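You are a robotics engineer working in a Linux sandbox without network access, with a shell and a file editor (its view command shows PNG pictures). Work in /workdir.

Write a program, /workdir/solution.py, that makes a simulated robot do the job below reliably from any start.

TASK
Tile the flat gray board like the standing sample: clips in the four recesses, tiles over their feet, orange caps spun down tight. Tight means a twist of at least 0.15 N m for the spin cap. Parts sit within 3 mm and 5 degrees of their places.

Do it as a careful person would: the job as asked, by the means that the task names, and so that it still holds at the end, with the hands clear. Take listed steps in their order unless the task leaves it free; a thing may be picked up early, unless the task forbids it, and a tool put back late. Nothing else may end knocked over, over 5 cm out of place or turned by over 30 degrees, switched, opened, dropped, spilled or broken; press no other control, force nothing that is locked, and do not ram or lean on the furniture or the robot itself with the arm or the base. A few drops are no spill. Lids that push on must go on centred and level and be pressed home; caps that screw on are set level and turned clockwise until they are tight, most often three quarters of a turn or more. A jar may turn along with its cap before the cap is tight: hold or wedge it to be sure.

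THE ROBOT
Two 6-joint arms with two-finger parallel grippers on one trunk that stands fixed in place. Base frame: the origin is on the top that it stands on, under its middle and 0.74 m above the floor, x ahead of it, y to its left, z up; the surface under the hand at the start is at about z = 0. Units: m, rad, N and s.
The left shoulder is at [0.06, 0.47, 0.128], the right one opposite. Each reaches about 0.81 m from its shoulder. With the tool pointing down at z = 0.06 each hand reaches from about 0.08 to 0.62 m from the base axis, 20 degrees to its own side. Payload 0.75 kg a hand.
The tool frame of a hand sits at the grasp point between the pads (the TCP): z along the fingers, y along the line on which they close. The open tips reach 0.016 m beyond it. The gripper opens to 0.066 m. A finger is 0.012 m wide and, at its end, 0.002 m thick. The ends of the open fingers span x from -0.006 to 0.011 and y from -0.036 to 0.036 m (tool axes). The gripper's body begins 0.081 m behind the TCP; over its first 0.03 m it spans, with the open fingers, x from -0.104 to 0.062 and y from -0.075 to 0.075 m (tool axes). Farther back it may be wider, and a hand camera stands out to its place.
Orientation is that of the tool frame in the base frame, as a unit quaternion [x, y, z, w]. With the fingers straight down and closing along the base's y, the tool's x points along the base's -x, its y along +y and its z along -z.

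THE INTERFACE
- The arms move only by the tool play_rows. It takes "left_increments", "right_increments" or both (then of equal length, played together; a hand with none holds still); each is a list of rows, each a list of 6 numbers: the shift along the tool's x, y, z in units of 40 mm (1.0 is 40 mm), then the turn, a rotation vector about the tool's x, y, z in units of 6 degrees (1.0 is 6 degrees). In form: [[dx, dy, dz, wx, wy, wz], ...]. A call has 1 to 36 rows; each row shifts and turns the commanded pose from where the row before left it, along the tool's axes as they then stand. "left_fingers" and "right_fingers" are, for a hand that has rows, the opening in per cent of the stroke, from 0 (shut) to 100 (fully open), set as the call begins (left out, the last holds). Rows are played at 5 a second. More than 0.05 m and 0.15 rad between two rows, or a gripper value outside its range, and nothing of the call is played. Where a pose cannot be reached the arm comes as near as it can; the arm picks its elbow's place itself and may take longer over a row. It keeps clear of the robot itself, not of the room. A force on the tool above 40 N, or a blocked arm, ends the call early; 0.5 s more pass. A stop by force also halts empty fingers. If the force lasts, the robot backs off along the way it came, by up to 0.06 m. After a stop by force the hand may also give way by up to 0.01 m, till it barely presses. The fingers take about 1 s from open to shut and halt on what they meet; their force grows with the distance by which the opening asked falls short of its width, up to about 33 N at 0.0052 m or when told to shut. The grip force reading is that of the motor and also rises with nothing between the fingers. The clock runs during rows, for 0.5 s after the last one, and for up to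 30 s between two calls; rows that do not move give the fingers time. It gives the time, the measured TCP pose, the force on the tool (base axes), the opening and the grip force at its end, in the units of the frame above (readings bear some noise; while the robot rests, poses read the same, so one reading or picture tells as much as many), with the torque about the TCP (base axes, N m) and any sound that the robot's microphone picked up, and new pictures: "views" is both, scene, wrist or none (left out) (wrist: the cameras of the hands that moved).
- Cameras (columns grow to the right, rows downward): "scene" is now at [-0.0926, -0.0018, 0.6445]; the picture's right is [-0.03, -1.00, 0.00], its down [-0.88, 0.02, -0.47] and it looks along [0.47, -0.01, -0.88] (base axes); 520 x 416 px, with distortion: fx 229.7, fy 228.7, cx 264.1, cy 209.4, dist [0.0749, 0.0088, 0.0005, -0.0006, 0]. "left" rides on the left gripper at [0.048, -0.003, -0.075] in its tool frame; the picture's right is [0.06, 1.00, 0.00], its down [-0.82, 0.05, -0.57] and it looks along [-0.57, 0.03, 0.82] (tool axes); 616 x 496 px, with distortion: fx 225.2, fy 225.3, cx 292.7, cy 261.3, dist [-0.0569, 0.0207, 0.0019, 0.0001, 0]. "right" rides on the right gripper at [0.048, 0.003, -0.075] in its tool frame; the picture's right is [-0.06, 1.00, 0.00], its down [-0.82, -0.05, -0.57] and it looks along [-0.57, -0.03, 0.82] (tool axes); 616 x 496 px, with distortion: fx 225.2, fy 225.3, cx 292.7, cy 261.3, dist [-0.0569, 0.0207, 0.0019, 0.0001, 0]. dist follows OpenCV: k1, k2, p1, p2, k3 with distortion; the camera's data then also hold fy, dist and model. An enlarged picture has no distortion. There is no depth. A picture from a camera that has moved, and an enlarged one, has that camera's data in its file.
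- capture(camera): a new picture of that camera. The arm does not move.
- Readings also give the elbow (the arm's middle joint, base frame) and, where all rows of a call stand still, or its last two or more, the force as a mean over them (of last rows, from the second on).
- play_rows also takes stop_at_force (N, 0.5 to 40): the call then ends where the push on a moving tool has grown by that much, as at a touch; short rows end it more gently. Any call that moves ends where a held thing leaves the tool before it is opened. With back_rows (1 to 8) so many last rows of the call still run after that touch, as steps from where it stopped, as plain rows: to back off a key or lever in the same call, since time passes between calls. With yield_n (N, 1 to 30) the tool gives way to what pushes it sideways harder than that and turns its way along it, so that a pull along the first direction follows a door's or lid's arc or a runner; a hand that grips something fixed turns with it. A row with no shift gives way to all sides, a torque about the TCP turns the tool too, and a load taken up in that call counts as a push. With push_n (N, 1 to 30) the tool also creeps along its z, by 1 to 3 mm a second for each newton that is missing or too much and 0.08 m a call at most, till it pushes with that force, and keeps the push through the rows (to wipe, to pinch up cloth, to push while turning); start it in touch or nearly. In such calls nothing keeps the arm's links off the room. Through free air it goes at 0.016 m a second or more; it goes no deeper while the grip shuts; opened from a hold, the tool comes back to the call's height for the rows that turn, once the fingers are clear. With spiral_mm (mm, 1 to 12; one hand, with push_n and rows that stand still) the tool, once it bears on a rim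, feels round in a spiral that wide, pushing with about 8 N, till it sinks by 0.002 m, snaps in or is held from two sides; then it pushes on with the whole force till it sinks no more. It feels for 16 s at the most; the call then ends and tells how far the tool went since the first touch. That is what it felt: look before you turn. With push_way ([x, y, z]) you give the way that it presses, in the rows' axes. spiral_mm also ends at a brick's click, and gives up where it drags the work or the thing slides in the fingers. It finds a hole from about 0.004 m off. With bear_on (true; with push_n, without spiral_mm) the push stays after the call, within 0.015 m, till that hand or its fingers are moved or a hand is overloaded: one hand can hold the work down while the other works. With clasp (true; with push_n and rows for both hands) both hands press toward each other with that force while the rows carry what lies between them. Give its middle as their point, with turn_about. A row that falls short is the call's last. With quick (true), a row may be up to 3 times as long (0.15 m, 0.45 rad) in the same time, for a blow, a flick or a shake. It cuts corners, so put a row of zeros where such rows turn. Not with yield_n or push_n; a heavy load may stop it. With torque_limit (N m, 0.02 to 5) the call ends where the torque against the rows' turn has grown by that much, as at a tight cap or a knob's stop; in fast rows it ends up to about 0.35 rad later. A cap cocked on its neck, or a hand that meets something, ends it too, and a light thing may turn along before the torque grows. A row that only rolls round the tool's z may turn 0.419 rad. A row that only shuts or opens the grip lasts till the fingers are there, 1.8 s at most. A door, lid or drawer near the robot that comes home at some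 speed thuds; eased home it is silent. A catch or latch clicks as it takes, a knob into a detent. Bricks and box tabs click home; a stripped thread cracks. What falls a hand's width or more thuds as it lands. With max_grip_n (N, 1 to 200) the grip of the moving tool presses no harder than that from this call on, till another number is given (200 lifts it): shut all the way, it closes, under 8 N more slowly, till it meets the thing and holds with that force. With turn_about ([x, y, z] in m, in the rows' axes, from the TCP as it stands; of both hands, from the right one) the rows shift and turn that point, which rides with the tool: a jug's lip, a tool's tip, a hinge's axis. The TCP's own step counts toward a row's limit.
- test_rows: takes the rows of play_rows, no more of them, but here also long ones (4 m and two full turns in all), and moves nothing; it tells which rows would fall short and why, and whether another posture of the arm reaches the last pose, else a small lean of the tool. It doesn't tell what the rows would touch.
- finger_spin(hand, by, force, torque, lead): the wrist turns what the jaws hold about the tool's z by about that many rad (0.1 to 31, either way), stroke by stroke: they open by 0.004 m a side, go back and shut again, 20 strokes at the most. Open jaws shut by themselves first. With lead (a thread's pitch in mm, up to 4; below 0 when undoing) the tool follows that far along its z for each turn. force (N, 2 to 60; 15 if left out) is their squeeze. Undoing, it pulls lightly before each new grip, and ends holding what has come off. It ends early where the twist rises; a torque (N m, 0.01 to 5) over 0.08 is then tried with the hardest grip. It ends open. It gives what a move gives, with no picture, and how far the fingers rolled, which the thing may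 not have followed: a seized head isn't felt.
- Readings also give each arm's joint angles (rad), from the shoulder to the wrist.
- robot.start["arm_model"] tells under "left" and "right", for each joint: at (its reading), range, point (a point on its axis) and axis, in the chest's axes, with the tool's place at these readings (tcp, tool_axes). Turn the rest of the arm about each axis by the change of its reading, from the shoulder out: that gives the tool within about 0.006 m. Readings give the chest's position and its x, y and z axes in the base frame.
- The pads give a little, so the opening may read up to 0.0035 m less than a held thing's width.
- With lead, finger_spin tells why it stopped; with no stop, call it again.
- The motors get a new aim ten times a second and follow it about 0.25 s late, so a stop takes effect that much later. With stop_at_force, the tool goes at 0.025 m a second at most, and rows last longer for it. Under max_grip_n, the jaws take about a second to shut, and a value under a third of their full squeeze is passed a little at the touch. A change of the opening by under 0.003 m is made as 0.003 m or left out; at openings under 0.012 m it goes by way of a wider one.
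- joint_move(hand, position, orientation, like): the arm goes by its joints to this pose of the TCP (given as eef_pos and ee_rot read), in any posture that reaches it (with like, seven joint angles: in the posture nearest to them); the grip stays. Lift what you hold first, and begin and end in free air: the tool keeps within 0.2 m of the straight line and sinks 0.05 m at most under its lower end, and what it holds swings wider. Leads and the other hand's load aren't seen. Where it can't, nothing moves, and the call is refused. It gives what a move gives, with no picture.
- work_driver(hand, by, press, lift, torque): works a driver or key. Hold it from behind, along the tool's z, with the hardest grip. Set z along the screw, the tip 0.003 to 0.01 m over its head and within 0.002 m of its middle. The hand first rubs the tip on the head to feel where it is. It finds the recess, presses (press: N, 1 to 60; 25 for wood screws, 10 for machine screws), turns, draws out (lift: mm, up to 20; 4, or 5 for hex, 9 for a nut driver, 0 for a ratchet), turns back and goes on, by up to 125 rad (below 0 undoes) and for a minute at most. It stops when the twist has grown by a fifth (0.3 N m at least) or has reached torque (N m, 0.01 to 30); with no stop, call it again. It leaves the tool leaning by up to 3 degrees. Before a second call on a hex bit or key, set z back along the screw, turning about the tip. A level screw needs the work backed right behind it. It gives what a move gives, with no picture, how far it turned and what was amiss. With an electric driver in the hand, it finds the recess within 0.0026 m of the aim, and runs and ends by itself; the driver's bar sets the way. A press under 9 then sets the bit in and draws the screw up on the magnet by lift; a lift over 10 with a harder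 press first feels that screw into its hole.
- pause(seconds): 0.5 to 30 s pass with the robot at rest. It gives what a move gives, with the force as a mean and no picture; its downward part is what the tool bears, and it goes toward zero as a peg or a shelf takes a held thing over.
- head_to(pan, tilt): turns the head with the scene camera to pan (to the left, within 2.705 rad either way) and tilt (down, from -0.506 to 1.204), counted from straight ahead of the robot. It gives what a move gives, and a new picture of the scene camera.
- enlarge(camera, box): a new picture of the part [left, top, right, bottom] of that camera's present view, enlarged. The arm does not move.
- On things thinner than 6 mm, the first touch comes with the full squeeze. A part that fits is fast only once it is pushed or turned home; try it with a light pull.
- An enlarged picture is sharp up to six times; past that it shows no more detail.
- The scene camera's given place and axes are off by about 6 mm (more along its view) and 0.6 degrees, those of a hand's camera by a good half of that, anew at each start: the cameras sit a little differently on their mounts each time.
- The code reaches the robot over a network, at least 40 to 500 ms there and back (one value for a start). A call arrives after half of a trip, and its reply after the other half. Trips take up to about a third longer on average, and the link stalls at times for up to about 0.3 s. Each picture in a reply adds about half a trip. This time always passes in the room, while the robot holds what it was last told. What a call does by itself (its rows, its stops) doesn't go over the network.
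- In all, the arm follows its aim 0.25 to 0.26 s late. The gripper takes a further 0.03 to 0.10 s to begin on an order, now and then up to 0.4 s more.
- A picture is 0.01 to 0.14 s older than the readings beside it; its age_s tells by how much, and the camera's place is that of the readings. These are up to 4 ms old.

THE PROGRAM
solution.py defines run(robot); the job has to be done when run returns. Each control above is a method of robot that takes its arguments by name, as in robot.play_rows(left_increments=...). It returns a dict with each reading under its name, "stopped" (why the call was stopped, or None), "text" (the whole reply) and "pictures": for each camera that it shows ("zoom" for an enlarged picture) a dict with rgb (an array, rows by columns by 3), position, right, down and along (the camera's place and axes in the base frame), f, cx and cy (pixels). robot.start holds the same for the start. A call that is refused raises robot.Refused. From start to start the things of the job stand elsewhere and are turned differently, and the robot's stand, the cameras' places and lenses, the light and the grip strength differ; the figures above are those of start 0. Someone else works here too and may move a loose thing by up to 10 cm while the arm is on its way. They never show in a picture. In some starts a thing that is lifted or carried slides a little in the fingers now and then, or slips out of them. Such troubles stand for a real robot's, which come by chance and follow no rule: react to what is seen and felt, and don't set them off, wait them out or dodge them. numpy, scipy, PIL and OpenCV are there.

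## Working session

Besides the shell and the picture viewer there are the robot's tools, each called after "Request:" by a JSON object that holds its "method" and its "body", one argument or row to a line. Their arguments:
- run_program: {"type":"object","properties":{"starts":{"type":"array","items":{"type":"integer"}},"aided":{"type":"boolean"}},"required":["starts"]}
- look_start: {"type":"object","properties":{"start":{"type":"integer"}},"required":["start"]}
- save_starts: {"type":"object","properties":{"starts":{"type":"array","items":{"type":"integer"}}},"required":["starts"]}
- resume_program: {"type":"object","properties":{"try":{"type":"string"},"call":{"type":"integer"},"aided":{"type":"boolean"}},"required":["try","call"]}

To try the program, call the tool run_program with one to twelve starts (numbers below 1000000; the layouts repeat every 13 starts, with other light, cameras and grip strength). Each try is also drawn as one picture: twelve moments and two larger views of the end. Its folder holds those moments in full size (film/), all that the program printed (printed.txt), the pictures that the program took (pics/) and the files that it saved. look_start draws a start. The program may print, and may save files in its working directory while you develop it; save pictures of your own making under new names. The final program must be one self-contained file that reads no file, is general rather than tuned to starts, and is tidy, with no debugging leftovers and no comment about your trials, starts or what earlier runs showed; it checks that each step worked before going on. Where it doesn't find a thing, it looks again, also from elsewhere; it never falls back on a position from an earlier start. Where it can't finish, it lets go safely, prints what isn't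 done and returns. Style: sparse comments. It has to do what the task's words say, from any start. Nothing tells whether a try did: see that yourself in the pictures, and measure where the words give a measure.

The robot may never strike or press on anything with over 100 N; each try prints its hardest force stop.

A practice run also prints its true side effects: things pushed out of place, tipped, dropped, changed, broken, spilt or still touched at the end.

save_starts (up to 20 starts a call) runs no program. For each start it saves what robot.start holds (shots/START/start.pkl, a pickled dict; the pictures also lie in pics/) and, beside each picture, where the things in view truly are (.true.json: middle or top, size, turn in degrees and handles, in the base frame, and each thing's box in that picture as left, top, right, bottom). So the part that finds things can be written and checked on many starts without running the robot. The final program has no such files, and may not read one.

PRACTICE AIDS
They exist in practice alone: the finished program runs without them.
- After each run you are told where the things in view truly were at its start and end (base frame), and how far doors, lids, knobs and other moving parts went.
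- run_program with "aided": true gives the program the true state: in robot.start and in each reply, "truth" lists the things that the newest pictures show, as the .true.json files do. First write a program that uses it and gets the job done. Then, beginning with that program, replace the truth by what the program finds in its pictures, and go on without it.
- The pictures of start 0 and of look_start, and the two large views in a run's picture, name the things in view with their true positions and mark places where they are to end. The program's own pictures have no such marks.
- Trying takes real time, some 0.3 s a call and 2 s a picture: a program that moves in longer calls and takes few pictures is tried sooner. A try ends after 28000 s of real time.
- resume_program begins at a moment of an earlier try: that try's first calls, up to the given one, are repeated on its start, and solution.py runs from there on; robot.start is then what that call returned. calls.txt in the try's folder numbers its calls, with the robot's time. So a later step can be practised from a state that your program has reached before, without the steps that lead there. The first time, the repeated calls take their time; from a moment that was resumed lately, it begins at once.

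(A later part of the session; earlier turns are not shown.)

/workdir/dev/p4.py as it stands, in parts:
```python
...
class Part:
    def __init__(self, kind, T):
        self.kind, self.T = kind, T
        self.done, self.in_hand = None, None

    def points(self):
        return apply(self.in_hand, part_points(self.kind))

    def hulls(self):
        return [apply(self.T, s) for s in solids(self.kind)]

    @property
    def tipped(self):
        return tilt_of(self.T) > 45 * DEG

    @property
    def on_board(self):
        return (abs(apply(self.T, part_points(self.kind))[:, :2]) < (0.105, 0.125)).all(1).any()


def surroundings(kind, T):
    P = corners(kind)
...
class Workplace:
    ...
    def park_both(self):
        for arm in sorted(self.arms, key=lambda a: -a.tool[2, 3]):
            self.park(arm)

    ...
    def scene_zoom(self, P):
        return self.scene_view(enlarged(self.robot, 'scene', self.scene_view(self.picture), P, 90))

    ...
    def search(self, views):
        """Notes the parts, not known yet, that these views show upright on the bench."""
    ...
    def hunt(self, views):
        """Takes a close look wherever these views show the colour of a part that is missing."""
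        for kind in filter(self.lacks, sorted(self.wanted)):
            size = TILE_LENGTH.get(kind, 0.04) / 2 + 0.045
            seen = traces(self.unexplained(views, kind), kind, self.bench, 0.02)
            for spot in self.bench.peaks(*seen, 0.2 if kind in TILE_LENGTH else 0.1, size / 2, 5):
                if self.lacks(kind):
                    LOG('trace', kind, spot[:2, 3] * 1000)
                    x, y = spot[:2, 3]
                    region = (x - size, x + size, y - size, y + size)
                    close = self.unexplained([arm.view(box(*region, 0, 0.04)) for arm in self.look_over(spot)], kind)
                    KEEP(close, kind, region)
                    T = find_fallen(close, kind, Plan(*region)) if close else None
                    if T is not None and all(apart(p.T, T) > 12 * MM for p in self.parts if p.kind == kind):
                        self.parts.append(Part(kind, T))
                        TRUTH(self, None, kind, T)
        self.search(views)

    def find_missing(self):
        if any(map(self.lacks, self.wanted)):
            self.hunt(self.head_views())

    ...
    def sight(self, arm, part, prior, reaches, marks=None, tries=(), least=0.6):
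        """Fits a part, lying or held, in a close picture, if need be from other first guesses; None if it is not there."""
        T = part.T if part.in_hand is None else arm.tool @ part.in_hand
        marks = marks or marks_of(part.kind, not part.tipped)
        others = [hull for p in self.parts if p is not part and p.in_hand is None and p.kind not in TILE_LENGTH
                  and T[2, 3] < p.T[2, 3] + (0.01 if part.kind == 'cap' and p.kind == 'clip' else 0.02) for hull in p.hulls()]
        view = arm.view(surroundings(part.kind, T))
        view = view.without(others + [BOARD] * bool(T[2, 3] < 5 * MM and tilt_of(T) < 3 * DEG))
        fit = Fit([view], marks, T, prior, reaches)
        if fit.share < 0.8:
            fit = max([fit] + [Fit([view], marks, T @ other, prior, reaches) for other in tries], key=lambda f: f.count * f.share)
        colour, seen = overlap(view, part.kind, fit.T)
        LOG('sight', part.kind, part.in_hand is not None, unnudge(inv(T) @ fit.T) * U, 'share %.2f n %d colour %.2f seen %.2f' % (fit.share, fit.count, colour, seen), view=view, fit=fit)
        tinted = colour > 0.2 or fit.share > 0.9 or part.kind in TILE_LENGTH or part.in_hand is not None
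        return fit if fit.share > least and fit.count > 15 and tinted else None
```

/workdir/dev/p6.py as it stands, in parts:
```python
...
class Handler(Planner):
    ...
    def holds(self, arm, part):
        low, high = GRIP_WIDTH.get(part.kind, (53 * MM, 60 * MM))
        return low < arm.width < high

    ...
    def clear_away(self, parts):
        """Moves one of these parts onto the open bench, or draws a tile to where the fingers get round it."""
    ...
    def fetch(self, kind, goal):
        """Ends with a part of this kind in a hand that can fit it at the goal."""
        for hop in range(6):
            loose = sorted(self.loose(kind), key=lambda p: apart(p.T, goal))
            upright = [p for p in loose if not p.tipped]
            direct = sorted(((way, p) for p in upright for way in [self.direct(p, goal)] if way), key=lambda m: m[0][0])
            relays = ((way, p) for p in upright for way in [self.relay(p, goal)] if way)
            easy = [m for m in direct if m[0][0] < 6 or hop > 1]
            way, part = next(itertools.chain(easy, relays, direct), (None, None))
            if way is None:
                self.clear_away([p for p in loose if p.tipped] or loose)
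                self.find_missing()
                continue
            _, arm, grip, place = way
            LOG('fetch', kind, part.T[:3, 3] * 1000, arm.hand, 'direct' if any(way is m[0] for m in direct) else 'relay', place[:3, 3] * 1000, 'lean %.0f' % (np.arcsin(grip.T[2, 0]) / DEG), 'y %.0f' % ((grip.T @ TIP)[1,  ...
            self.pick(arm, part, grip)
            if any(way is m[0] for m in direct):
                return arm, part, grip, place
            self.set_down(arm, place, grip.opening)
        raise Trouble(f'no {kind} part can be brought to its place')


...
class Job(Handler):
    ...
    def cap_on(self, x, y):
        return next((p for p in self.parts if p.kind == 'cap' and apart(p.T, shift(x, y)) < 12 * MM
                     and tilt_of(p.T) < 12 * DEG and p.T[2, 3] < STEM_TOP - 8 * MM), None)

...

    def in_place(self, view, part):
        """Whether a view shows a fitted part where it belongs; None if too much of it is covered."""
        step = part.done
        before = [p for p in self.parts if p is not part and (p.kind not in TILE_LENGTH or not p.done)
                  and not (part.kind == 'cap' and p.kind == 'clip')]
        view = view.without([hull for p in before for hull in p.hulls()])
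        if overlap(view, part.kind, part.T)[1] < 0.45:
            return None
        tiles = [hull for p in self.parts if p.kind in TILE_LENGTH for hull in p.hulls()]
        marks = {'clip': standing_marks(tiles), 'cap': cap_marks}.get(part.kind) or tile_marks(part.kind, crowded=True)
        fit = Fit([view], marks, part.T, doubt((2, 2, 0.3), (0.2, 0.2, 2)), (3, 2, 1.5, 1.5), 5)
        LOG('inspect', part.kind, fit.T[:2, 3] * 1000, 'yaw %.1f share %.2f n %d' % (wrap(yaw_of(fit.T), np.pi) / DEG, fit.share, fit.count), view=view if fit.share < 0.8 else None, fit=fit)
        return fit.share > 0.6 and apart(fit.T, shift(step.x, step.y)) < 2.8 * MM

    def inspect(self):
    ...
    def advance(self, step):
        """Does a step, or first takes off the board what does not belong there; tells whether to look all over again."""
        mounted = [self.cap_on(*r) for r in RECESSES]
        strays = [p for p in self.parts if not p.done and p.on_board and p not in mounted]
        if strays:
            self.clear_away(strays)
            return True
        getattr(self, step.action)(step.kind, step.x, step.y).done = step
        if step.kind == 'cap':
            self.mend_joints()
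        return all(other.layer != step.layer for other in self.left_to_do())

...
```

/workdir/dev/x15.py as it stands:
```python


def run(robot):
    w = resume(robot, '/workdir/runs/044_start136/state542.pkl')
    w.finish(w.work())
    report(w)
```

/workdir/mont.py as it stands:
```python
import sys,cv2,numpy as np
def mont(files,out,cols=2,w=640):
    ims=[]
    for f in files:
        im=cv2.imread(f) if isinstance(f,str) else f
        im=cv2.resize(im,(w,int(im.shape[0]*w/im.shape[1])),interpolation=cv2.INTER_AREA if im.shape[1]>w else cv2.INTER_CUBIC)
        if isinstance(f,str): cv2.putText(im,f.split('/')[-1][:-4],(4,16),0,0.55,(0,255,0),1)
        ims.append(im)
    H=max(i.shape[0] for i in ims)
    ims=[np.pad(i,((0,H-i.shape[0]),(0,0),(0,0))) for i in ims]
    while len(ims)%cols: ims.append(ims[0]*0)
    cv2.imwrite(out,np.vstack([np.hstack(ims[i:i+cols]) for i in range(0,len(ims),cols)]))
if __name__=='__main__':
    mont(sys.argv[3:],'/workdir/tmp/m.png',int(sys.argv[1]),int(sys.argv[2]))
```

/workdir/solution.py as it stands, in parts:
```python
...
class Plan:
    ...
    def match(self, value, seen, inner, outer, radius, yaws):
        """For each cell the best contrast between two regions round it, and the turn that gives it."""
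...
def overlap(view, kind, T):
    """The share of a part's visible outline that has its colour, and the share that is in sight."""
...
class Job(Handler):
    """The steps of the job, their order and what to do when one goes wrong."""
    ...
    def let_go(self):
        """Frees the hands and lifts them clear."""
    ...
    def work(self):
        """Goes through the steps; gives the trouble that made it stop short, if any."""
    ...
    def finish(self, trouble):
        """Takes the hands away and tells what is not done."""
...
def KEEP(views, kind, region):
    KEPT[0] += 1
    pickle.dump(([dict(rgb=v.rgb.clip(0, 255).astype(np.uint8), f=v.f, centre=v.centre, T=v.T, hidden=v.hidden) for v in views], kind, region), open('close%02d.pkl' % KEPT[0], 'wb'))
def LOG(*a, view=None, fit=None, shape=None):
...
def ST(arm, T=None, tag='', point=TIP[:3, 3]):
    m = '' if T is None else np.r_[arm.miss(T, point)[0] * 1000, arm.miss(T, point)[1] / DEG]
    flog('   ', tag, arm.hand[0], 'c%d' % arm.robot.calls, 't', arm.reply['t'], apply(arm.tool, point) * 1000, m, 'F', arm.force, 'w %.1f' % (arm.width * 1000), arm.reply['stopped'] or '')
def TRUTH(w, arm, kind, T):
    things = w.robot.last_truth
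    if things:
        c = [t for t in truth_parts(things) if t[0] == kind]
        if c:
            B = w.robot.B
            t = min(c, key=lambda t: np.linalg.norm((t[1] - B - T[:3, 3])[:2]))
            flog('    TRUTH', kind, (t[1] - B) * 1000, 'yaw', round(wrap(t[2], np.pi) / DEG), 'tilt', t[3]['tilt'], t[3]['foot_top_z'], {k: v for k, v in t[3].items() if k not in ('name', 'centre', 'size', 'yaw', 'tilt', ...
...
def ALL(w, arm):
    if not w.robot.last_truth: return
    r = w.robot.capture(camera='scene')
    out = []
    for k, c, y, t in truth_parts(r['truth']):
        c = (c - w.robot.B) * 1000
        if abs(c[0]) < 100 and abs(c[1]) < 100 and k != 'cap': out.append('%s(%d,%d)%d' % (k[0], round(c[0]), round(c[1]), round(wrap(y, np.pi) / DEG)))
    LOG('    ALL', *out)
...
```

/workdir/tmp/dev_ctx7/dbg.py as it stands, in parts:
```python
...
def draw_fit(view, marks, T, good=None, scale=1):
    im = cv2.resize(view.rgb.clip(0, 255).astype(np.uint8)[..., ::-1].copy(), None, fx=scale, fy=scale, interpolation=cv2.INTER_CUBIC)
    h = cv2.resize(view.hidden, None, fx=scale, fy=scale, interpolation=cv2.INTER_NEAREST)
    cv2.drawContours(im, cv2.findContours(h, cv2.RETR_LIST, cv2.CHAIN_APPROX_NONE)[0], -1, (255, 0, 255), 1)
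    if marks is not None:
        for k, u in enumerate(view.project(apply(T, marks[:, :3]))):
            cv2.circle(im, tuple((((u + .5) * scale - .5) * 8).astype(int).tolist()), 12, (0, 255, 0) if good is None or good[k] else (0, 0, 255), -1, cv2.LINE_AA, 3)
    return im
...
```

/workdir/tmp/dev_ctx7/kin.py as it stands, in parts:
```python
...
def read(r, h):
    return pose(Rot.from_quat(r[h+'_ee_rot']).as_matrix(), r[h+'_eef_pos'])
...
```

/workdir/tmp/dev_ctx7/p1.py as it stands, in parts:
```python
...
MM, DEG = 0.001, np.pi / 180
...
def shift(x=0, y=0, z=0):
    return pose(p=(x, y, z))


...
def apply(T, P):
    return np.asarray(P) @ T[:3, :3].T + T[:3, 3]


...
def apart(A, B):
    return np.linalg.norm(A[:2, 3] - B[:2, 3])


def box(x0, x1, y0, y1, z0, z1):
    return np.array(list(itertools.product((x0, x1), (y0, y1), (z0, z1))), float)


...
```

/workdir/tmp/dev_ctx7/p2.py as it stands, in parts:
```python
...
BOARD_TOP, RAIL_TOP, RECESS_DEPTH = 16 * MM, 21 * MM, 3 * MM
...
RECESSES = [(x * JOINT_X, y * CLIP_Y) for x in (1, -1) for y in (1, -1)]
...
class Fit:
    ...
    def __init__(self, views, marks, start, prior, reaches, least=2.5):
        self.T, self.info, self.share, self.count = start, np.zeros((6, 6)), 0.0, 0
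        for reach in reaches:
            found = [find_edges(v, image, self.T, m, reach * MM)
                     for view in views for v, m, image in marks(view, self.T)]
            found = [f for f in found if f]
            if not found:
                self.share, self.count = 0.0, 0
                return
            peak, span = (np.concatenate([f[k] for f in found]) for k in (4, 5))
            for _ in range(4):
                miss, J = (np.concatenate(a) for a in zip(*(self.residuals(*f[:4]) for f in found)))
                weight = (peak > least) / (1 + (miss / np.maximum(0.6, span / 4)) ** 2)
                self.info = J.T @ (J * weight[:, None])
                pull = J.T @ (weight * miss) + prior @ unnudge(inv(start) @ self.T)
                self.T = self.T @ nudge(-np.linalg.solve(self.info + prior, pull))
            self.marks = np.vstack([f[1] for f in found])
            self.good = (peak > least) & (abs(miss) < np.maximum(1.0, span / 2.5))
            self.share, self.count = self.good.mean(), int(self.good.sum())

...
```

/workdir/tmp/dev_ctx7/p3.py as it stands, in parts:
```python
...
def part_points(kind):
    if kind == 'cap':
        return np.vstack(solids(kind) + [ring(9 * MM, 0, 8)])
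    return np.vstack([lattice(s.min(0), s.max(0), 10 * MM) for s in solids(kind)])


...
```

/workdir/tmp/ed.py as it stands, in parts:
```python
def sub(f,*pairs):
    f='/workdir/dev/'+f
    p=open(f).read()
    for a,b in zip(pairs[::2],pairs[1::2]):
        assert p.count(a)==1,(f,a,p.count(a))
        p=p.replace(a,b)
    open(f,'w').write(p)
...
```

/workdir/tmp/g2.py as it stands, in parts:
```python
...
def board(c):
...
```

View /workdir/runs/046_start146/film.png

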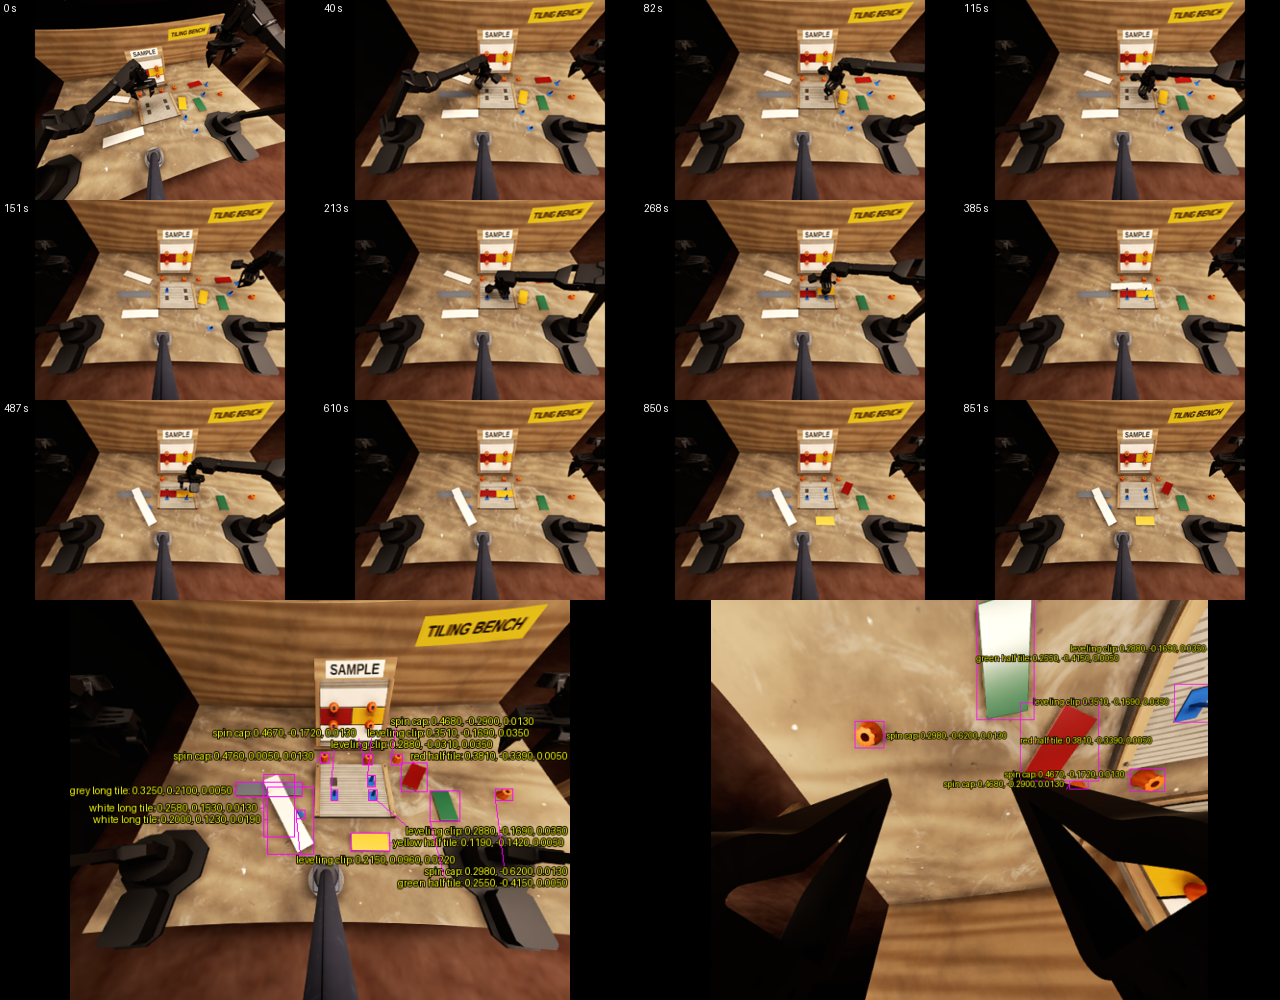

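```bash
cd /workdir && python3 - <<'E'
import glob,pickle,collections,re
import numpy as np
W=collections.Counter()
for f in sorted(glob.glob('runs/03[3-6]_*/log.txt')+glob.glob('runs/046_*/log.txt')):
    for l in open(f):
        m=re.search(r'(aligned|sunk) .* w ([\d.]+)',l)
        if m and float(m[2])>45: W[float(m[2])]+=1
print(sorted(W.items()))
N=collections.defaultdict(list)
for f in sorted(glob.glob('runs/03[3-6]_*/log.txt')+glob.glob('runs/046_*/log.txt')):
    for l in open(f):
        m=re.search(r'inspect (\w+) .* share ([\d.]+) n (\d+)',l)
        if m: N[m[1]].append((float(m[2]),int(m[3])))
for k,v in N.items():
    a=np.array(v); tot=a[:,1]/np.maximum(a[:,0],0.01)
    print(k,len(a),np.percentile(a[:,0],[0,1,5,50]),np.percentile(tot,[0,1,5,50]).round())
E
grep -h "fallen" runs/03[3-6]_*/log.txt runs/046_*/log.txt | cut -d' ' -f2- | uniq | awk '{print}' | head -70
```

```text
[(57.2, 12), (57.3, 142), (57.4, 163), (57.5, 77), (57.6, 98), (57.7, 87), (57.8, 28), (59.8, 1)]
clip 568 [0.   0.   0.8  0.98] [ 0.  0.  9. 33.]
red 141 [0.63  0.656 0.71  0.9  ] [84. 86. 88. 97.]
yellow 140 [0.     0.     0.6995 0.785 ] [ 0.  0. 88. 96.]
white 224 [0.23 0.27 0.34 1.  ] [119. 131. 143. 174.]
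cap 160 [0.52   0.5459 0.769  1.    ] [60. 60. 61. 62.]
fallen red [  10.16 -534.59   -1.09] tilt 1 share 0.88 n 311 colour 0.95 agree 0.87
fallen red [-229.99 -253.96   -0.18] tilt 1 share 0.88 n 309 colour 0.95 agree 0.63
fallen cap [134.16 -54.8   -0.12] tilt 3 share 0.69 n 126 colour 0.71 agree 0.53
fallen clip [-212.14 -183.54   -0.04] tilt 0 share 1.00 n 199 colour 0.97 agree 0.95
fallen clip [-174.57 -145.55   -0.26] tilt 0 share 0.98 n 202 colour 0.95 agree 0.95
fallen cap [135.93 109.59   0.41] tilt 1 share 0.83 n 146 colour 0.84 agree 0.57
fallen cap [133.81  71.4    1.05] tilt 2 share 0.75 n 130 colour 0.79 agree 0.51
fallen clip [-35.39 -70.4   26.28] tilt 98 share 0.98 n 293 colour 0.95 agree 0.85
fallen clip [-182.42  -54.96   -0.39] tilt 1 share 0.98 n 199 colour 0.96 agree 0.95
fallen white [212.63 349.82  -1.27] tilt 1 share 0.89 n 449 colour 0.97 agree 0.76
fallen cap [  50.51 -458.95   -0.59] tilt 1 share 0.89 n 158 colour 0.91 agree 0.75
fallen clip [ 383.08 -361.75   -4.07] tilt 1 share 0.90 n 230 colour 0.94 agree 0.93
fallen red [-199.64  -65.79   -1.07] tilt 1 share 0.82 n 292 colour 0.95 agree 0.71
fallen white [-237.2   241.86   -0.04] tilt 2 share 0.98 n 546 colour 0.94 agree 0.69
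fallen white [-62.09  80.72  20.5 ] tilt 2 share 0.95 n 472 colour 0.90 agree 0.57
fallen cap [135.51 110.58   0.37] tilt 0 share 0.84 n 146 colour 0.83 agree 0.60
fallen cap [-189.34  -59.04   -0.15] tilt 1 share 0.92 n 164 colour 0.90 agree 0.87
fallen red [-179.96   31.44   -0.6 ] tilt 1 share 0.77 n 273 colour 0.95 agree 0.72
fallen white [78.3   0.35 16.51] tilt 1 share 0.84 n 412 colour 0.99 agree 0.40
fallen white [71.61  0.51 16.43] tilt 1 share 0.84 n 411 colour 0.97 agree 0.36
fallen white [-209.61   87.77   -0.71] tilt 1 share 0.88 n 451 colour 0.93 agree 0.49
fallen clip [-30.02  70.22  14.  ] tilt 0 share 0.95 n 203 colour 0.97 agree 0.94
fallen yellow [  12.64 -188.47   -0.18] tilt 2 share 0.82 n 291 colour 0.99 agree 0.74
fallen white [-249.24  350.69    0.13] tilt 1 share 0.98 n 518 colour 0.96 agree 0.75
fallen cap [  77.59 -261.96    0.26] tilt 1 share 0.90 n 159 colour 0.91 agree 0.79
fallen red [-215.27 -286.17   -0.86] tilt 2 share 0.79 n 279 colour 0.96 agree 0.65
fallen white [62.13 71.41 25.3 ] tilt 3 share 0.99 n 205 colour 0.94 agree 0.21
fallen clip [25.94 75.15 36.55] tilt 93 share 0.24 n 69 colour 0.21 agree 0.18
fallen clip [-96.93 191.37  10.24] tilt 51 share 0.24 n 72 colour 0.56 agree 0.44
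fallen clip [-96.23 191.09   8.65] tilt 51 share 0.22 n 67 colour 0.56 agree 0.43
fallen yellow [ -1.11 -60.6   16.13] tilt 2 share 0.80 n 226 colour 0.98 agree 0.73
fallen clip [-97.22 191.39  10.44] tilt 52 share 0.23 n 70 colour 0.57 agree 0.43
fallen white [67.  -1.   8.7] tilt 5 share 0.70 n 289 colour 0.84 agree 0.39
fallen clip [-97.27 191.75  10.21] tilt 51 share 0.25 n 76 colour 0.58 agree 0.43
fallen clip [-97.2  191.47  10.16] tilt 51 share 0.23 n 69 colour 0.56 agree 0.43
fallen clip [-97.36 191.43  10.79] tilt 51 share 0.24 n 72 colour 0.56 agree 0.44
fallen clip [-104.24  187.93   11.  ] tilt 50 share 0.26 n 79 colour 0.50 agree 0.42
fallen clip [-97.23 191.47  10.3 ] tilt 51 share 0.23 n 70 colour 0.56 agree 0.43
fallen clip [-102.48  188.25    6.08] tilt 86 share 0.23 n 67 colour 0.45 agree 0.34
fallen clip [-97.08 191.54   9.97] tilt 52 share 0.24 n 73 colour 0.58 agree 0.44
fallen clip [-96.99 191.44   9.9 ] tilt 51 share 0.24 n 73 colour 0.58 agree 0.44
fallen red [ -35.4  -575.84   -0.27] tilt 3 share 0.86 n 305 colour 0.94 agree 0.89
fallen cap [135.83 109.8    0.43] tilt 1 share 0.83 n 147 colour 0.82 agree 0.53
fallen red [  89.55 -535.81   -2.01] tilt 1 share 0.87 n 307 colour 0.97 agree 0.90
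fallen clip [ 162.67 -528.29    0.78] tilt 0 share 1.00 n 207 colour 0.96 agree 0.93
fallen yellow [-167.2  -146.24   -0.51] tilt 2 share 0.81 n 287 colour 0.95 agree 0.80
fallen white [-170.36  279.52    0.54] tilt 1 share 1.00 n 543 colour 0.94 agree 0.80
```

```bash
cd /workdir && grep -E "inspect .* share 0\.[0-5]|DISPLACED" runs/03[3-6]_*/log.txt runs/046_*/log.txt | cut -c1-120
```

```text
runs/033_start120/log.txt: DISPLACED white
runs/033_start120/log.txt:#112 inspect white [-64.21   0.45] yaw 1.8 share 0.23 n 40
runs/033_start120/log.txt:#113 inspect white [-63.33  -0.07] yaw 1.5 share 0.36 n 63
runs/033_start120/log.txt:#114 inspect white [-59.82  -0.71] yaw -1.1 share 0.33 n 56
runs/033_start120/log.txt: DISPLACED white
runs/033_start120/log.txt:#116 inspect yellow [ -0.3  -61.98] yaw -0.6 share 0.45 n 40
runs/033_start120/log.txt: DISPLACED yellow
runs/033_start120/log.txt:#121 inspect white [-65.05   1.47] yaw -0.0 share 0.58 n 104
runs/033_start120/log.txt:#122 inspect white [-61.38   0.8 ] yaw 0.0 share 0.59 n 104
runs/033_start120/log.txt:#123 inspect white [-64.67   0.46] yaw -0.0 share 0.56 n 94
runs/033_start120/log.txt: DISPLACED white
runs/033_start120/log.txt:#125 inspect yellow [ -2.12 -61.1 ] yaw 1.1 share 0.03 n 3
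runs/033_start120/log.txt:#126 inspect yellow [ -0.3  -61.42] yaw 0.0 share 0.00 n 0
runs/033_start120/log.txt:#127 inspect yellow [ -0.3  -61.42] yaw 0.0 share 0.00 n 0
runs/033_start120/log.txt:#128 inspect yellow [ -0.3  -61.42] yaw 0.0 share 0.00 n 0
runs/033_start120/log.txt: DISPLACED yellow
runs/033_start120/log.txt:#129 inspect clip [-31.26 -70.4 ] yaw -0.9 share 0.00 n 0
runs/033_start120/log.txt:#130 inspect clip [-31.26 -70.4 ] yaw -0.9 share 0.00 n 0
runs/033_start120/log.txt:#131 inspect clip [-31.26 -70.4 ] yaw -0.9 share 0.00 n 0
runs/033_start120/log.txt:#132 inspect clip [-31.26 -70.4 ] yaw -0.9 share 0.00 n 0
runs/033_start120/log.txt: DISPLACED clip
runs/034_start120/log.txt:#8 inspect white [-64.49  -0.5 ] yaw -0.3 share 0.31 n 54
runs/034_start120/log.txt:#9 inspect white [-65.02  -0.88] yaw 0.1 share 0.34 n 46
runs/034_start120/log.txt:#10 inspect white [-62.93  -1.2 ] yaw -0.5 share 0.33 n 58
runs/034_start120/log.txt:#11 inspect white [-64.44  -0.86] yaw -0.3 share 0.27 n 43
runs/034_start120/log.txt: DISPLACED white
runs/034_start120/log.txt:#17 inspect white [-64.58   0.17] yaw -0.4 share 0.33 n 58
runs/034_start120/log.txt:#18 inspect white [-65.59  -0.54] yaw -0.3 share 0.30 n 40
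runs/034_start120/log.txt:#19 inspect white [-63.76  -0.25] yaw -0.8 share 0.36 n 62
runs/034_start120/log.txt:#20 inspect white [-64.3   -0.35] yaw -0.6 share 0.29 n 47
runs/034_start120/log.txt: DISPLACED white
runs/034_start120/log.txt:#53 inspect white [-57.84   0.64] yaw -0.6 share 0.36 n 62
runs/034_start120/log.txt:#54 inspect white [-57.83  -0.11] yaw -0.4 share 0.34 n 45
runs/034_start120/log.txt:#55 inspect white [-58.98   0.41] yaw 2.1 share 0.39 n 64
runs/034_start120/log.txt:#56 inspect white [-58.8   -0.13] yaw 0.7 share 0.27 n 43
runs/034_start120/log.txt: DISPLACED white
runs/035_start120/log.txt:#8 inspect white [-62.76  -1.5 ] yaw -0.4 share 0.38 n 66
runs/035_start120/log.txt: DISPLACED white
runs/036_start131/log.txt:#120 inspect cap [-32.54  70.86] yaw -0.1 share 0.55 n 34
runs/036_start131/log.txt:#121 inspect cap [-31.25  72.65] yaw -0.1 share 0.57 n 36
runs/036_start132/log.txt:#132 inspect cap [-31.88  71.74] yaw 60.0 share 0.52 n 32
runs/036_start132/log.txt:#133 inspect cap [-31.47  74.08] yaw 59.8 share 0.59 n 38
runs/036_start132/log.txt:#134 inspect cap [-32.14  74.29] yaw 59.5 share 0.54 n 34
runs/036_start132/log.txt:#135 inspect cap [-32.36  71.41] yaw 60.0 share 0.56 n 35
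runs/036_start132/log.txt: DISPLACED cap
runs/036_start139/log.txt:#66 inspect clip [30.17 71.18] yaw 0.1 share 0.00 n 0
runs/036_start139/log.txt:#166 inspect white [64.14 -0.88] yaw -2.3 share 0.58 n 100
runs/036_start139/log.txt: DISPLACED red
runs/036_start139/log.txt:#194 inspect white [-62.45  -0.1 ] yaw 0.0 share 0.59 n 100
runs/036_start139/log.txt:#195 inspect white [63.09 -0.28] yaw -2.2 share 0.27 n 46
runs/036_start139/log.txt:#197 inspect white [67.21 -0.43] yaw -0.4 share 0.28 n 40
runs/036_start139/log.txt: DISPLACED white
runs/036_start139/log.txt:#208 inspect white [-62.47   0.16] yaw 0.1 share 0.58 n 100
runs/036_start139/log.txt: DISPLACED white
runs/036_start139/log.txt:#219 inspect white [-62.88  -0.17] yaw 0.1 share 0.59 n 100
runs/036_start139/log.txt: DISPLACED white
runs/036_start139/log.txt:#230 inspect white [-62.92  -0.1 ] yaw 0.1 share 0.58 n 100
runs/046_start146/log.txt:#51 inspect clip [31.34 68.91] yaw 0.3 share 0.00 n 0
runs/046_start146/log.txt:#52 inspect clip [31.34 68.91] yaw 0.3 share 0.00 n 0
runs/046_start146/log.txt:#53 inspect clip [31.34 68.91] yaw 0.3 share 0.00 n 0
runs/046_start146/log.txt: DISPLACED clip
```

```bash
cd /workdir && python3 mont.py 3 520 runs/046_start146/v04[89].jpg runs/046_start146/v05[1239].jpg
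```

```text
(no output)
```

View /workdir/tmp/m.png

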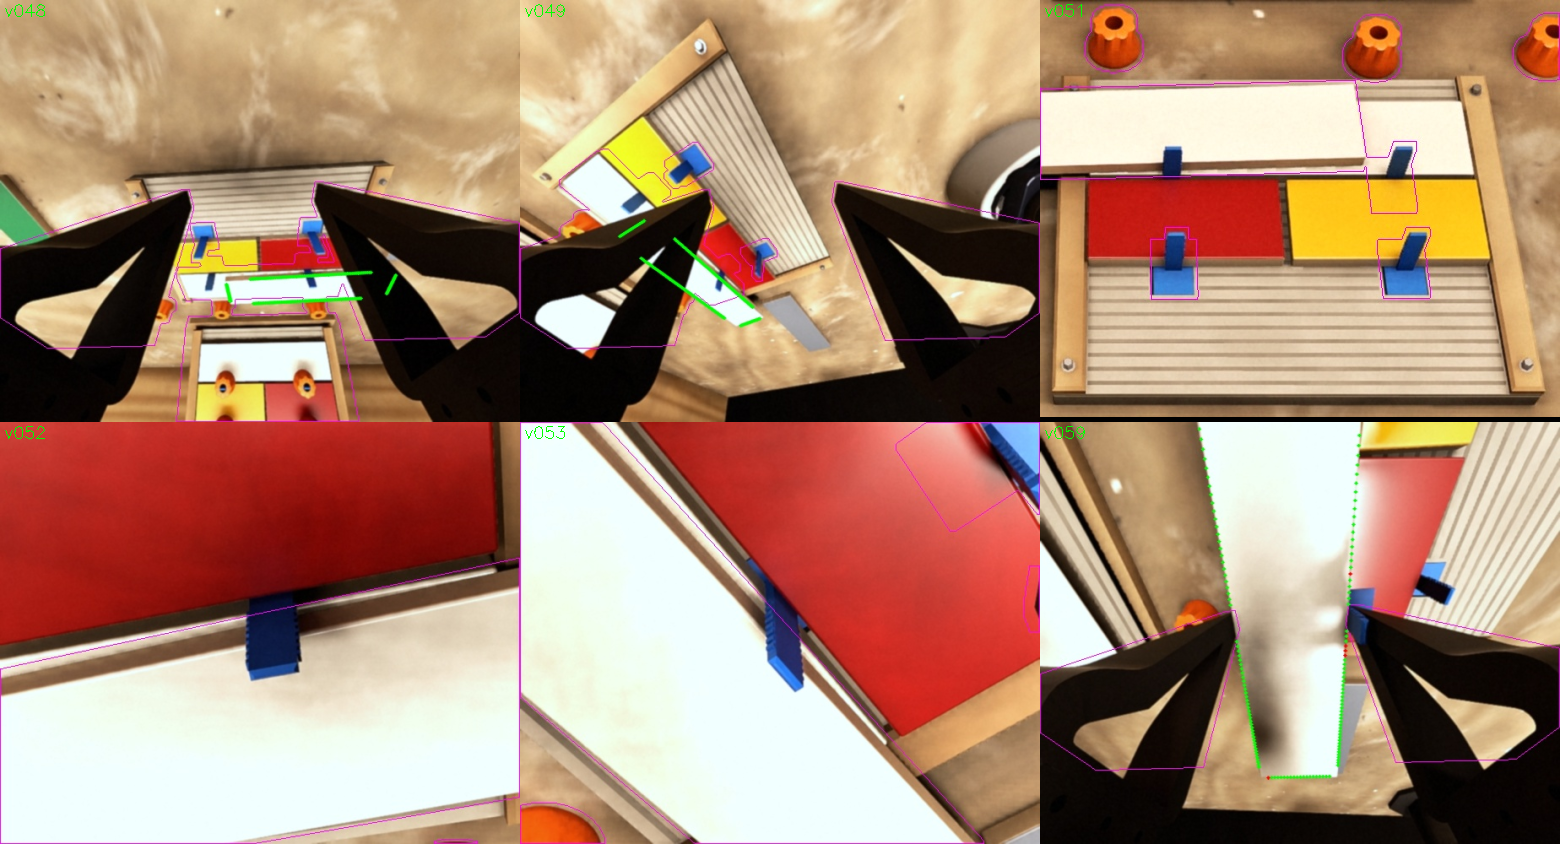

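```bash
cd /workdir/tmp && python3 - <<'E'
from ed import *
sub('p2.py', "self.T, self.info, self.share, self.count = start, np.zeros((6, 6)), 0.0, 0\n", "self.T, self.share, self.count, self.marks = start, 0.0, 0, []\n",
    "                self.info = J.T @ (J * weight[:, None])\n", "",
    "np.linalg.solve(self.info + prior, pull)", "np.linalg.solve(J.T @ (J * weight[:, None]) + prior, pull)")
sub('p4.py', """    @property
    def on_board(self):
        return (abs(apply(self.T, part_points(self.kind))[:, :2]) < (0.105, 0.125)).all(1).any()
""", """    @property
    def over_board(self):
        \"\"\"The height above the board of the part's lowest point there; infinite if it lies beside the board.\"\"\"
        P = apply(self.T, part_points(self.kind))
        return P[(abs(P[:, :2]) < (0.105, 0.125)).all(1), 2].min(initial=np.inf) - BOARD_TOP

    @property
    def on_board(self):
        return self.over_board < np.inf
""",
"""                    if T is not None and all(apart(p.T, T) > 12 * MM for p in self.parts if p.kind == kind):
""", """                    if (T is not None and Part(kind, T).over_board > -7 * MM
                            and all(apart(p.T, T) > 12 * MM for p in self.parts if p.kind == kind)):
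""")
sub('p6.py', "(53 * MM, 60 * MM)", "(53 * MM, 58.8 * MM)",
"""        return fit.share > 0.6 and apart(fit.T, shift(step.x, step.y)) < 2.8 * MM
""", """        return fit.share > 0.6 and apart(fit.T, shift(step.x, step.y)) < 2.8 * MM if len(fit.marks) > 6 else None
""",
"""        self.find_missing()
        self.park_both()
        view = self.scene_zoom(box(-0.11""", """        self.find_missing()
        if self.strays():
            return
        self.park_both()
        view = self.scene_zoom(box(-0.11""",
"""        mounted = [self.cap_on(*r) for r in RECESSES]
        strays = [p for p in self.parts if not p.done and p.on_board and p not in mounted]
        if strays:
            self.clear_away(strays)
""", """        if self.strays():
            self.clear_away(self.strays())
""",
"""    def in_place(self, view, part):""", """    def strays(self):
        mounted = [self.cap_on(*r) for r in RECESSES]
        return [p for p in self.parts if not p.done and p.on_board and p not in mounted]

    def in_place(self, view, part):""")
sub('dbg.py', "    if marks is not None:", "    if marks is not None and len(marks):")
E
cd .. && grep -n "\.info" dev/*.py; sed -i "s#/workdir/runs/.*pkl#/workdir/runs/046_start146/state223.pkl#" dev/x15.py && ./build.sh dev/dbg.py dev/x15.py && python3 tmp/names.py
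```

```text
undefined set()
self attrs undefined set()
unused ['st', 'truth_of', 'run', 'seat_clip', 'lay_half', 'lay_long', 'cap_clip', 'MOVES']
```

Request:
{"method": "resume_program", "body": {
  "try": "046_start146",
  "call": 223,
  "aided": true
}}

```text
start 146: the program ran to its end; ended at 1161 s after 511 calls; force stops 0; side effects: none; picture: runs/047_start146/film.png
truly, at the start (base frame, m): red half tile middle [0.458, -0.479, 0.005], turned 93.0 degrees; yellow half tile middle [0.299, -0.293, 0.005], turned -18.0 degrees; white long tile middle [0.168, 0.152, 0.005], turned 91.0 degrees; white long tile middle [0.494, 0.208, 0.005], turned -114.0 degrees; leveling clip middle [0.179, -0.266, 0.022], turned 40.0 degrees; leveling clip middle [0.074, -0.293, 0.022], turned -167.0 degrees; leveling clip middle [0.329, -0.489, 0.022], turned -118.0 degrees; leveling clip middle [0.426, -0.57, 0.022], turned -86.0 degrees; spin cap middle [0.476, 0.005, 0.013], turned -16.0 degrees; spin cap middle [0.468, -0.29, 0.013], turned -28.0 degrees; spin cap middle [0.467, -0.172, 0.013], turned -179.0 degrees; spin cap middle [0.298, -0.62, 0.013], turned -140.0 degrees; grey long tile middle [0.325, 0.21, 0.005], turned -90.0 degrees; green half tile middle [0.255, -0.415, 0.005], turned 0.0 degrees
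truly, at the end (base frame, m): red half tile middle [0.319, -0.038, 0.021], turned 90.0 degrees; yellow half tile middle [0.319, -0.16, 0.021], turned 89.0 degrees; white long tile middle [0.381, -0.099, 0.021], turned 90.0 degrees; white long tile middle [0.258, -0.099, 0.021], turned -90.0 degrees; leveling clip middle [0.35, -0.031, 0.035], turned 90.0 degrees; leveling clip middle [0.289, -0.171, 0.035], turned -91.0 degrees; leveling clip middle [0.288, -0.031, 0.035], turned -91.0 degrees; leveling clip middle [0.35, -0.171, 0.035], turned 90.0 degrees; spin cap middle [0.288, -0.031, 0.039], turned -51.0 degrees; spin cap middle [0.289, -0.171, 0.039], turned 58.0 degrees; spin cap middle [0.35, -0.171, 0.039], turned 50.0 degrees; spin cap middle [0.35, -0.031, 0.039], turned -61.0 degrees; green half tile middle [0.255, -0.415, 0.005], turned 0.0 degrees; grey long tile middle [0.325, 0.21, 0.005], turned -90.0 degrees
ease off
```

```bash
cd /workdir; grep -E "STEP|TROUBLE|clear|aside|creep|EASE|DISPLACED|twist|END" runs/047_start146/log.txt | cut -c1-200; ls runs | tail -3
```

```text
 STEP 2 lay_long white -0.062 0
 clear white [62.26 72.46 25.15] tilt 3 right tool tilt 3
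 aside white [-200.  100.    0.] tilt 0
 STEP 2 lay_long white -0.062 0
 creep [-74.32   0.33] yaw -0.2 share 1.00 n 100
 creep [-61.97   1.03] yaw 0.1 share 1.00 n 99
 STEP 3 cap_clip cap 0.031 0.07
 creep [61.1   0.78] yaw -0.6 share 1.00 n 118
         twist [0.0, -0.22, 0.21, 0.29, 0.33]
 creep [61.    0.73] yaw -0.5 share 1.00 n 118
 creep [-61.98   1.03] yaw 0.1 share 1.00 n 99
 STEP 3 cap_clip cap -0.031 -0.07
 creep [-61.74   0.97] yaw 0.2 share 1.00 n 96
         twist [0.0, -0.17, 0.26, 0.32, 0.18, 0.32, 0.29]
 creep [61.04  0.84] yaw -0.5 share 1.00 n 118
 creep [-63.81   0.38] yaw 1.6 share 1.00 n 96
 EASE OFF
 creep [-64.7    0.14] yaw 2.2 share 1.00 n 96
 creep [-61.28   0.46] yaw 0.5 share 1.00 n 96
 STEP 3 cap_clip cap -0.031 -0.07
 creep [-61.28   0.46] yaw 0.5 share 1.00 n 97
         twist [0.0, -0.11, 0.18, 0.16, 0.34, 0.28, 0.31, 0.35]
 creep [61.04  0.84] yaw -0.5 share 1.00 n 118
 creep [-61.58   1.08] yaw -0.1 share 1.00 n 96
 STEP 3 cap_clip cap 0.031 -0.07
         twist [0.0, -0.15, 0.22, 0.26, 0.33, 0.28, 0.31, 0.28, 0.34, 0.35]
 creep [61.61  1.01] yaw -0.2 share 1.00 n 118
 creep [-61.46   1.12] yaw 0.0 share 1.00 n 96
 STEP 3 cap_clip cap -0.031 0.07
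         twist [0.0, -0.1, 0.17, 0.27, 0.23, 0.3, 0.26, 0.31, 0.33]
 creep [61.43  1.13] yaw -0.1 share 1.00 n 118
 creep [-62.23   0.94] yaw 0.4 share 1.00 n 92
 END red[-1, 62, 21] y0 t0 yellow[-1, -60, 21] y-1 t0 white[61, 1, 21] y0 t0 white[-62, 1, 21] y0 t0 clip[30, 69, 35] y0 t0 clip[-31, -71, 35] y-1 t0 clip[-32, 69, 35] y-1 t0 clip[30, -71, 35] y0 t0 c
046_start152
046_start153
047_start146
```

```bash
cd /workdir && for r in runs/046_*; do echo $r $(grep -c TROUBLE $r/log.txt) $(grep -E "twist" $r/log.txt | sed 's/.*twist \[//; s/\]//' | awk -F', ' '{printf "%s/%s ", $(NF-1), $NF}'); done; grep -h "sight cap False" runs/046_*/log.txt | awk '{for(i=1;i<=NF;i++) if($i=="share") print $(i+1)}' | sort | uniq -c | head
```

```text
runs/046_start142 0 0.31/0.32 0.37/0.33 0.3/0.37 0.31/0.33
runs/046_start143 1 0.37/0.3 0.35/0.35 0.3/0.31 0.31/0.32
runs/046_start144 0 0.3/0.29 0.32/0.29 0.3/0.33 0.3/0.32
runs/046_start145 1 0.29/0.32 0.29/0.32 0.31/0.34 0.31/0.3
runs/046_start146 8
runs/046_start147 1 0.31/0.33 0.29/0.34 0.3/0.36 0.3/0.33
runs/046_start148 0 0.3/0.29 0.34/0.35 0.32/0.33 0.3/0.3
runs/046_start149 0 0.29/0.29 0.34/0.32 0.3/0.34 0.29/0.32
runs/046_start150 0 0.3/0.29 0.3/0.33 0.31/0.31 0.29/0.31
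runs/046_start151 1 0.34/0.33 0.34/0.31 0.31/0.35 0.33/0.32
runs/046_start152 1 0.35/0.34 0.3/0.32 0.3/0.3 0.3/0.33
runs/046_start153 2 0.29/0.33 0.33/0.31 0.31/0.31 0.3/0.31
      1 0.02
      1 0.92
      3 0.93
      1 0.94
      3 0.95
      2 0.96
     32 0.97
     70 0.98
    381 1.00
```

```bash
cd /workdir/tmp && python3 - <<'E'
from ed import *
sub('p4.py', "        colour, seen = overlap(view, part.kind, fit.T)\n", "        colour = overlap(view, part.kind, fit.T)[0]\n",
    "(fit.share, fit.count, colour, seen)", "(fit.share, fit.count, colour, overlap(view, part.kind, fit.T)[1])")
E
cd /workdir && cat > dev/main.py <<'E'


def run(robot):
    job = Job(robot)
    try:
        trouble = job.work()
    except Exception as error:
        trouble = f'something unforeseen went wrong ({error!r})'
        job.let_go()
    job.finish(trouble)
E
cat > final.py <<'E'
import ast, re
text = ''.join(open(f'/workdir/dev/{n}.py').read() for n in 'p1 p2 p3 p4 p5 p6 main'.split())
debug = re.compile(r'\s*(if best: \[LOG|(LOG|ST|TRUTH|ALL|KEEP|checkpoint)\()')
text = ''.join(l for l in text.splitlines(True) if not debug.match(l))
ast.parse(text)
assert not re.search(r'\b(LOG|ST|TRUTH|ALL|KEEP|U|checkpoint|truth|pickle|open)\b(?![ ](fingers|bench))\(', text)
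open('/workdir/solution.py', 'w').write(text)
print(len(text.splitlines()), 'lines; longest', max(map(len, text.splitlines())))
E
python3 final.py && python3 tmp/names.py; grep -n "print(" solution.py; awk 'length>130{print FILENAME":"FNR": "length}' solution.py; cat dev/chaos.py dev/x9.py
```

```text
1828 lines; longest 130
undefined set()
self attrs undefined set()
unused ['run', 'seat_clip', 'lay_half', 'lay_long', 'cap_clip']
1813:            print(f'Stopped, since {trouble}.')
1815:            print('Not done: the whole job.')
1818:                print(f'{label}: the {step.kind} part at ({step.x / MM:.0f}, {step.y / MM:.0f}) mm from the middle of the board.')
def chaos(w, p, most, kinds=('clip', 'cap', 'red', 'yellow', 'white'), late=0.0):
    rng = np.random.default_rng(int(w.robot.start['pictures']['scene']['rgb'].sum()) % 100000 + w.robot.calls)
    count = collections.Counter()
    plain = Workplace.drive
    def drive(self, arm, goal):
        if arm.held and arm.held.kind in kinds and count[arm.held.kind] < most and rng.random() < p:
            count[arm.held.kind] += 1
            arm.anchor()
            poses = route(arm, goal, self.blocks())
            if poses:
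                k = max(1, int(len(poses) * rng.uniform(late, 1.05)))
                arm.follow(poses[:k])
                keep = arm.opening = min(arm.width + 8 * MM, OPEN)
                arm.follow((poses[k:k + 3] + poses[-1:] * 3)[:3])
                arm.fingers(0)
                LOG('CHAOS', arm.held.kind, arm.tool[:3, 3] * 1000); print('chaos', arm.held.kind)
                raise Trouble('dropped on purpose')
        plain(self, arm, goal)
    Workplace.drive = drive


def run(robot):
    w = Job(Counting(robot))
    w.prepare()
    chaos(w, 0.5, 2, late=0.5)
    w.finish(w.work())
    report(w)
```

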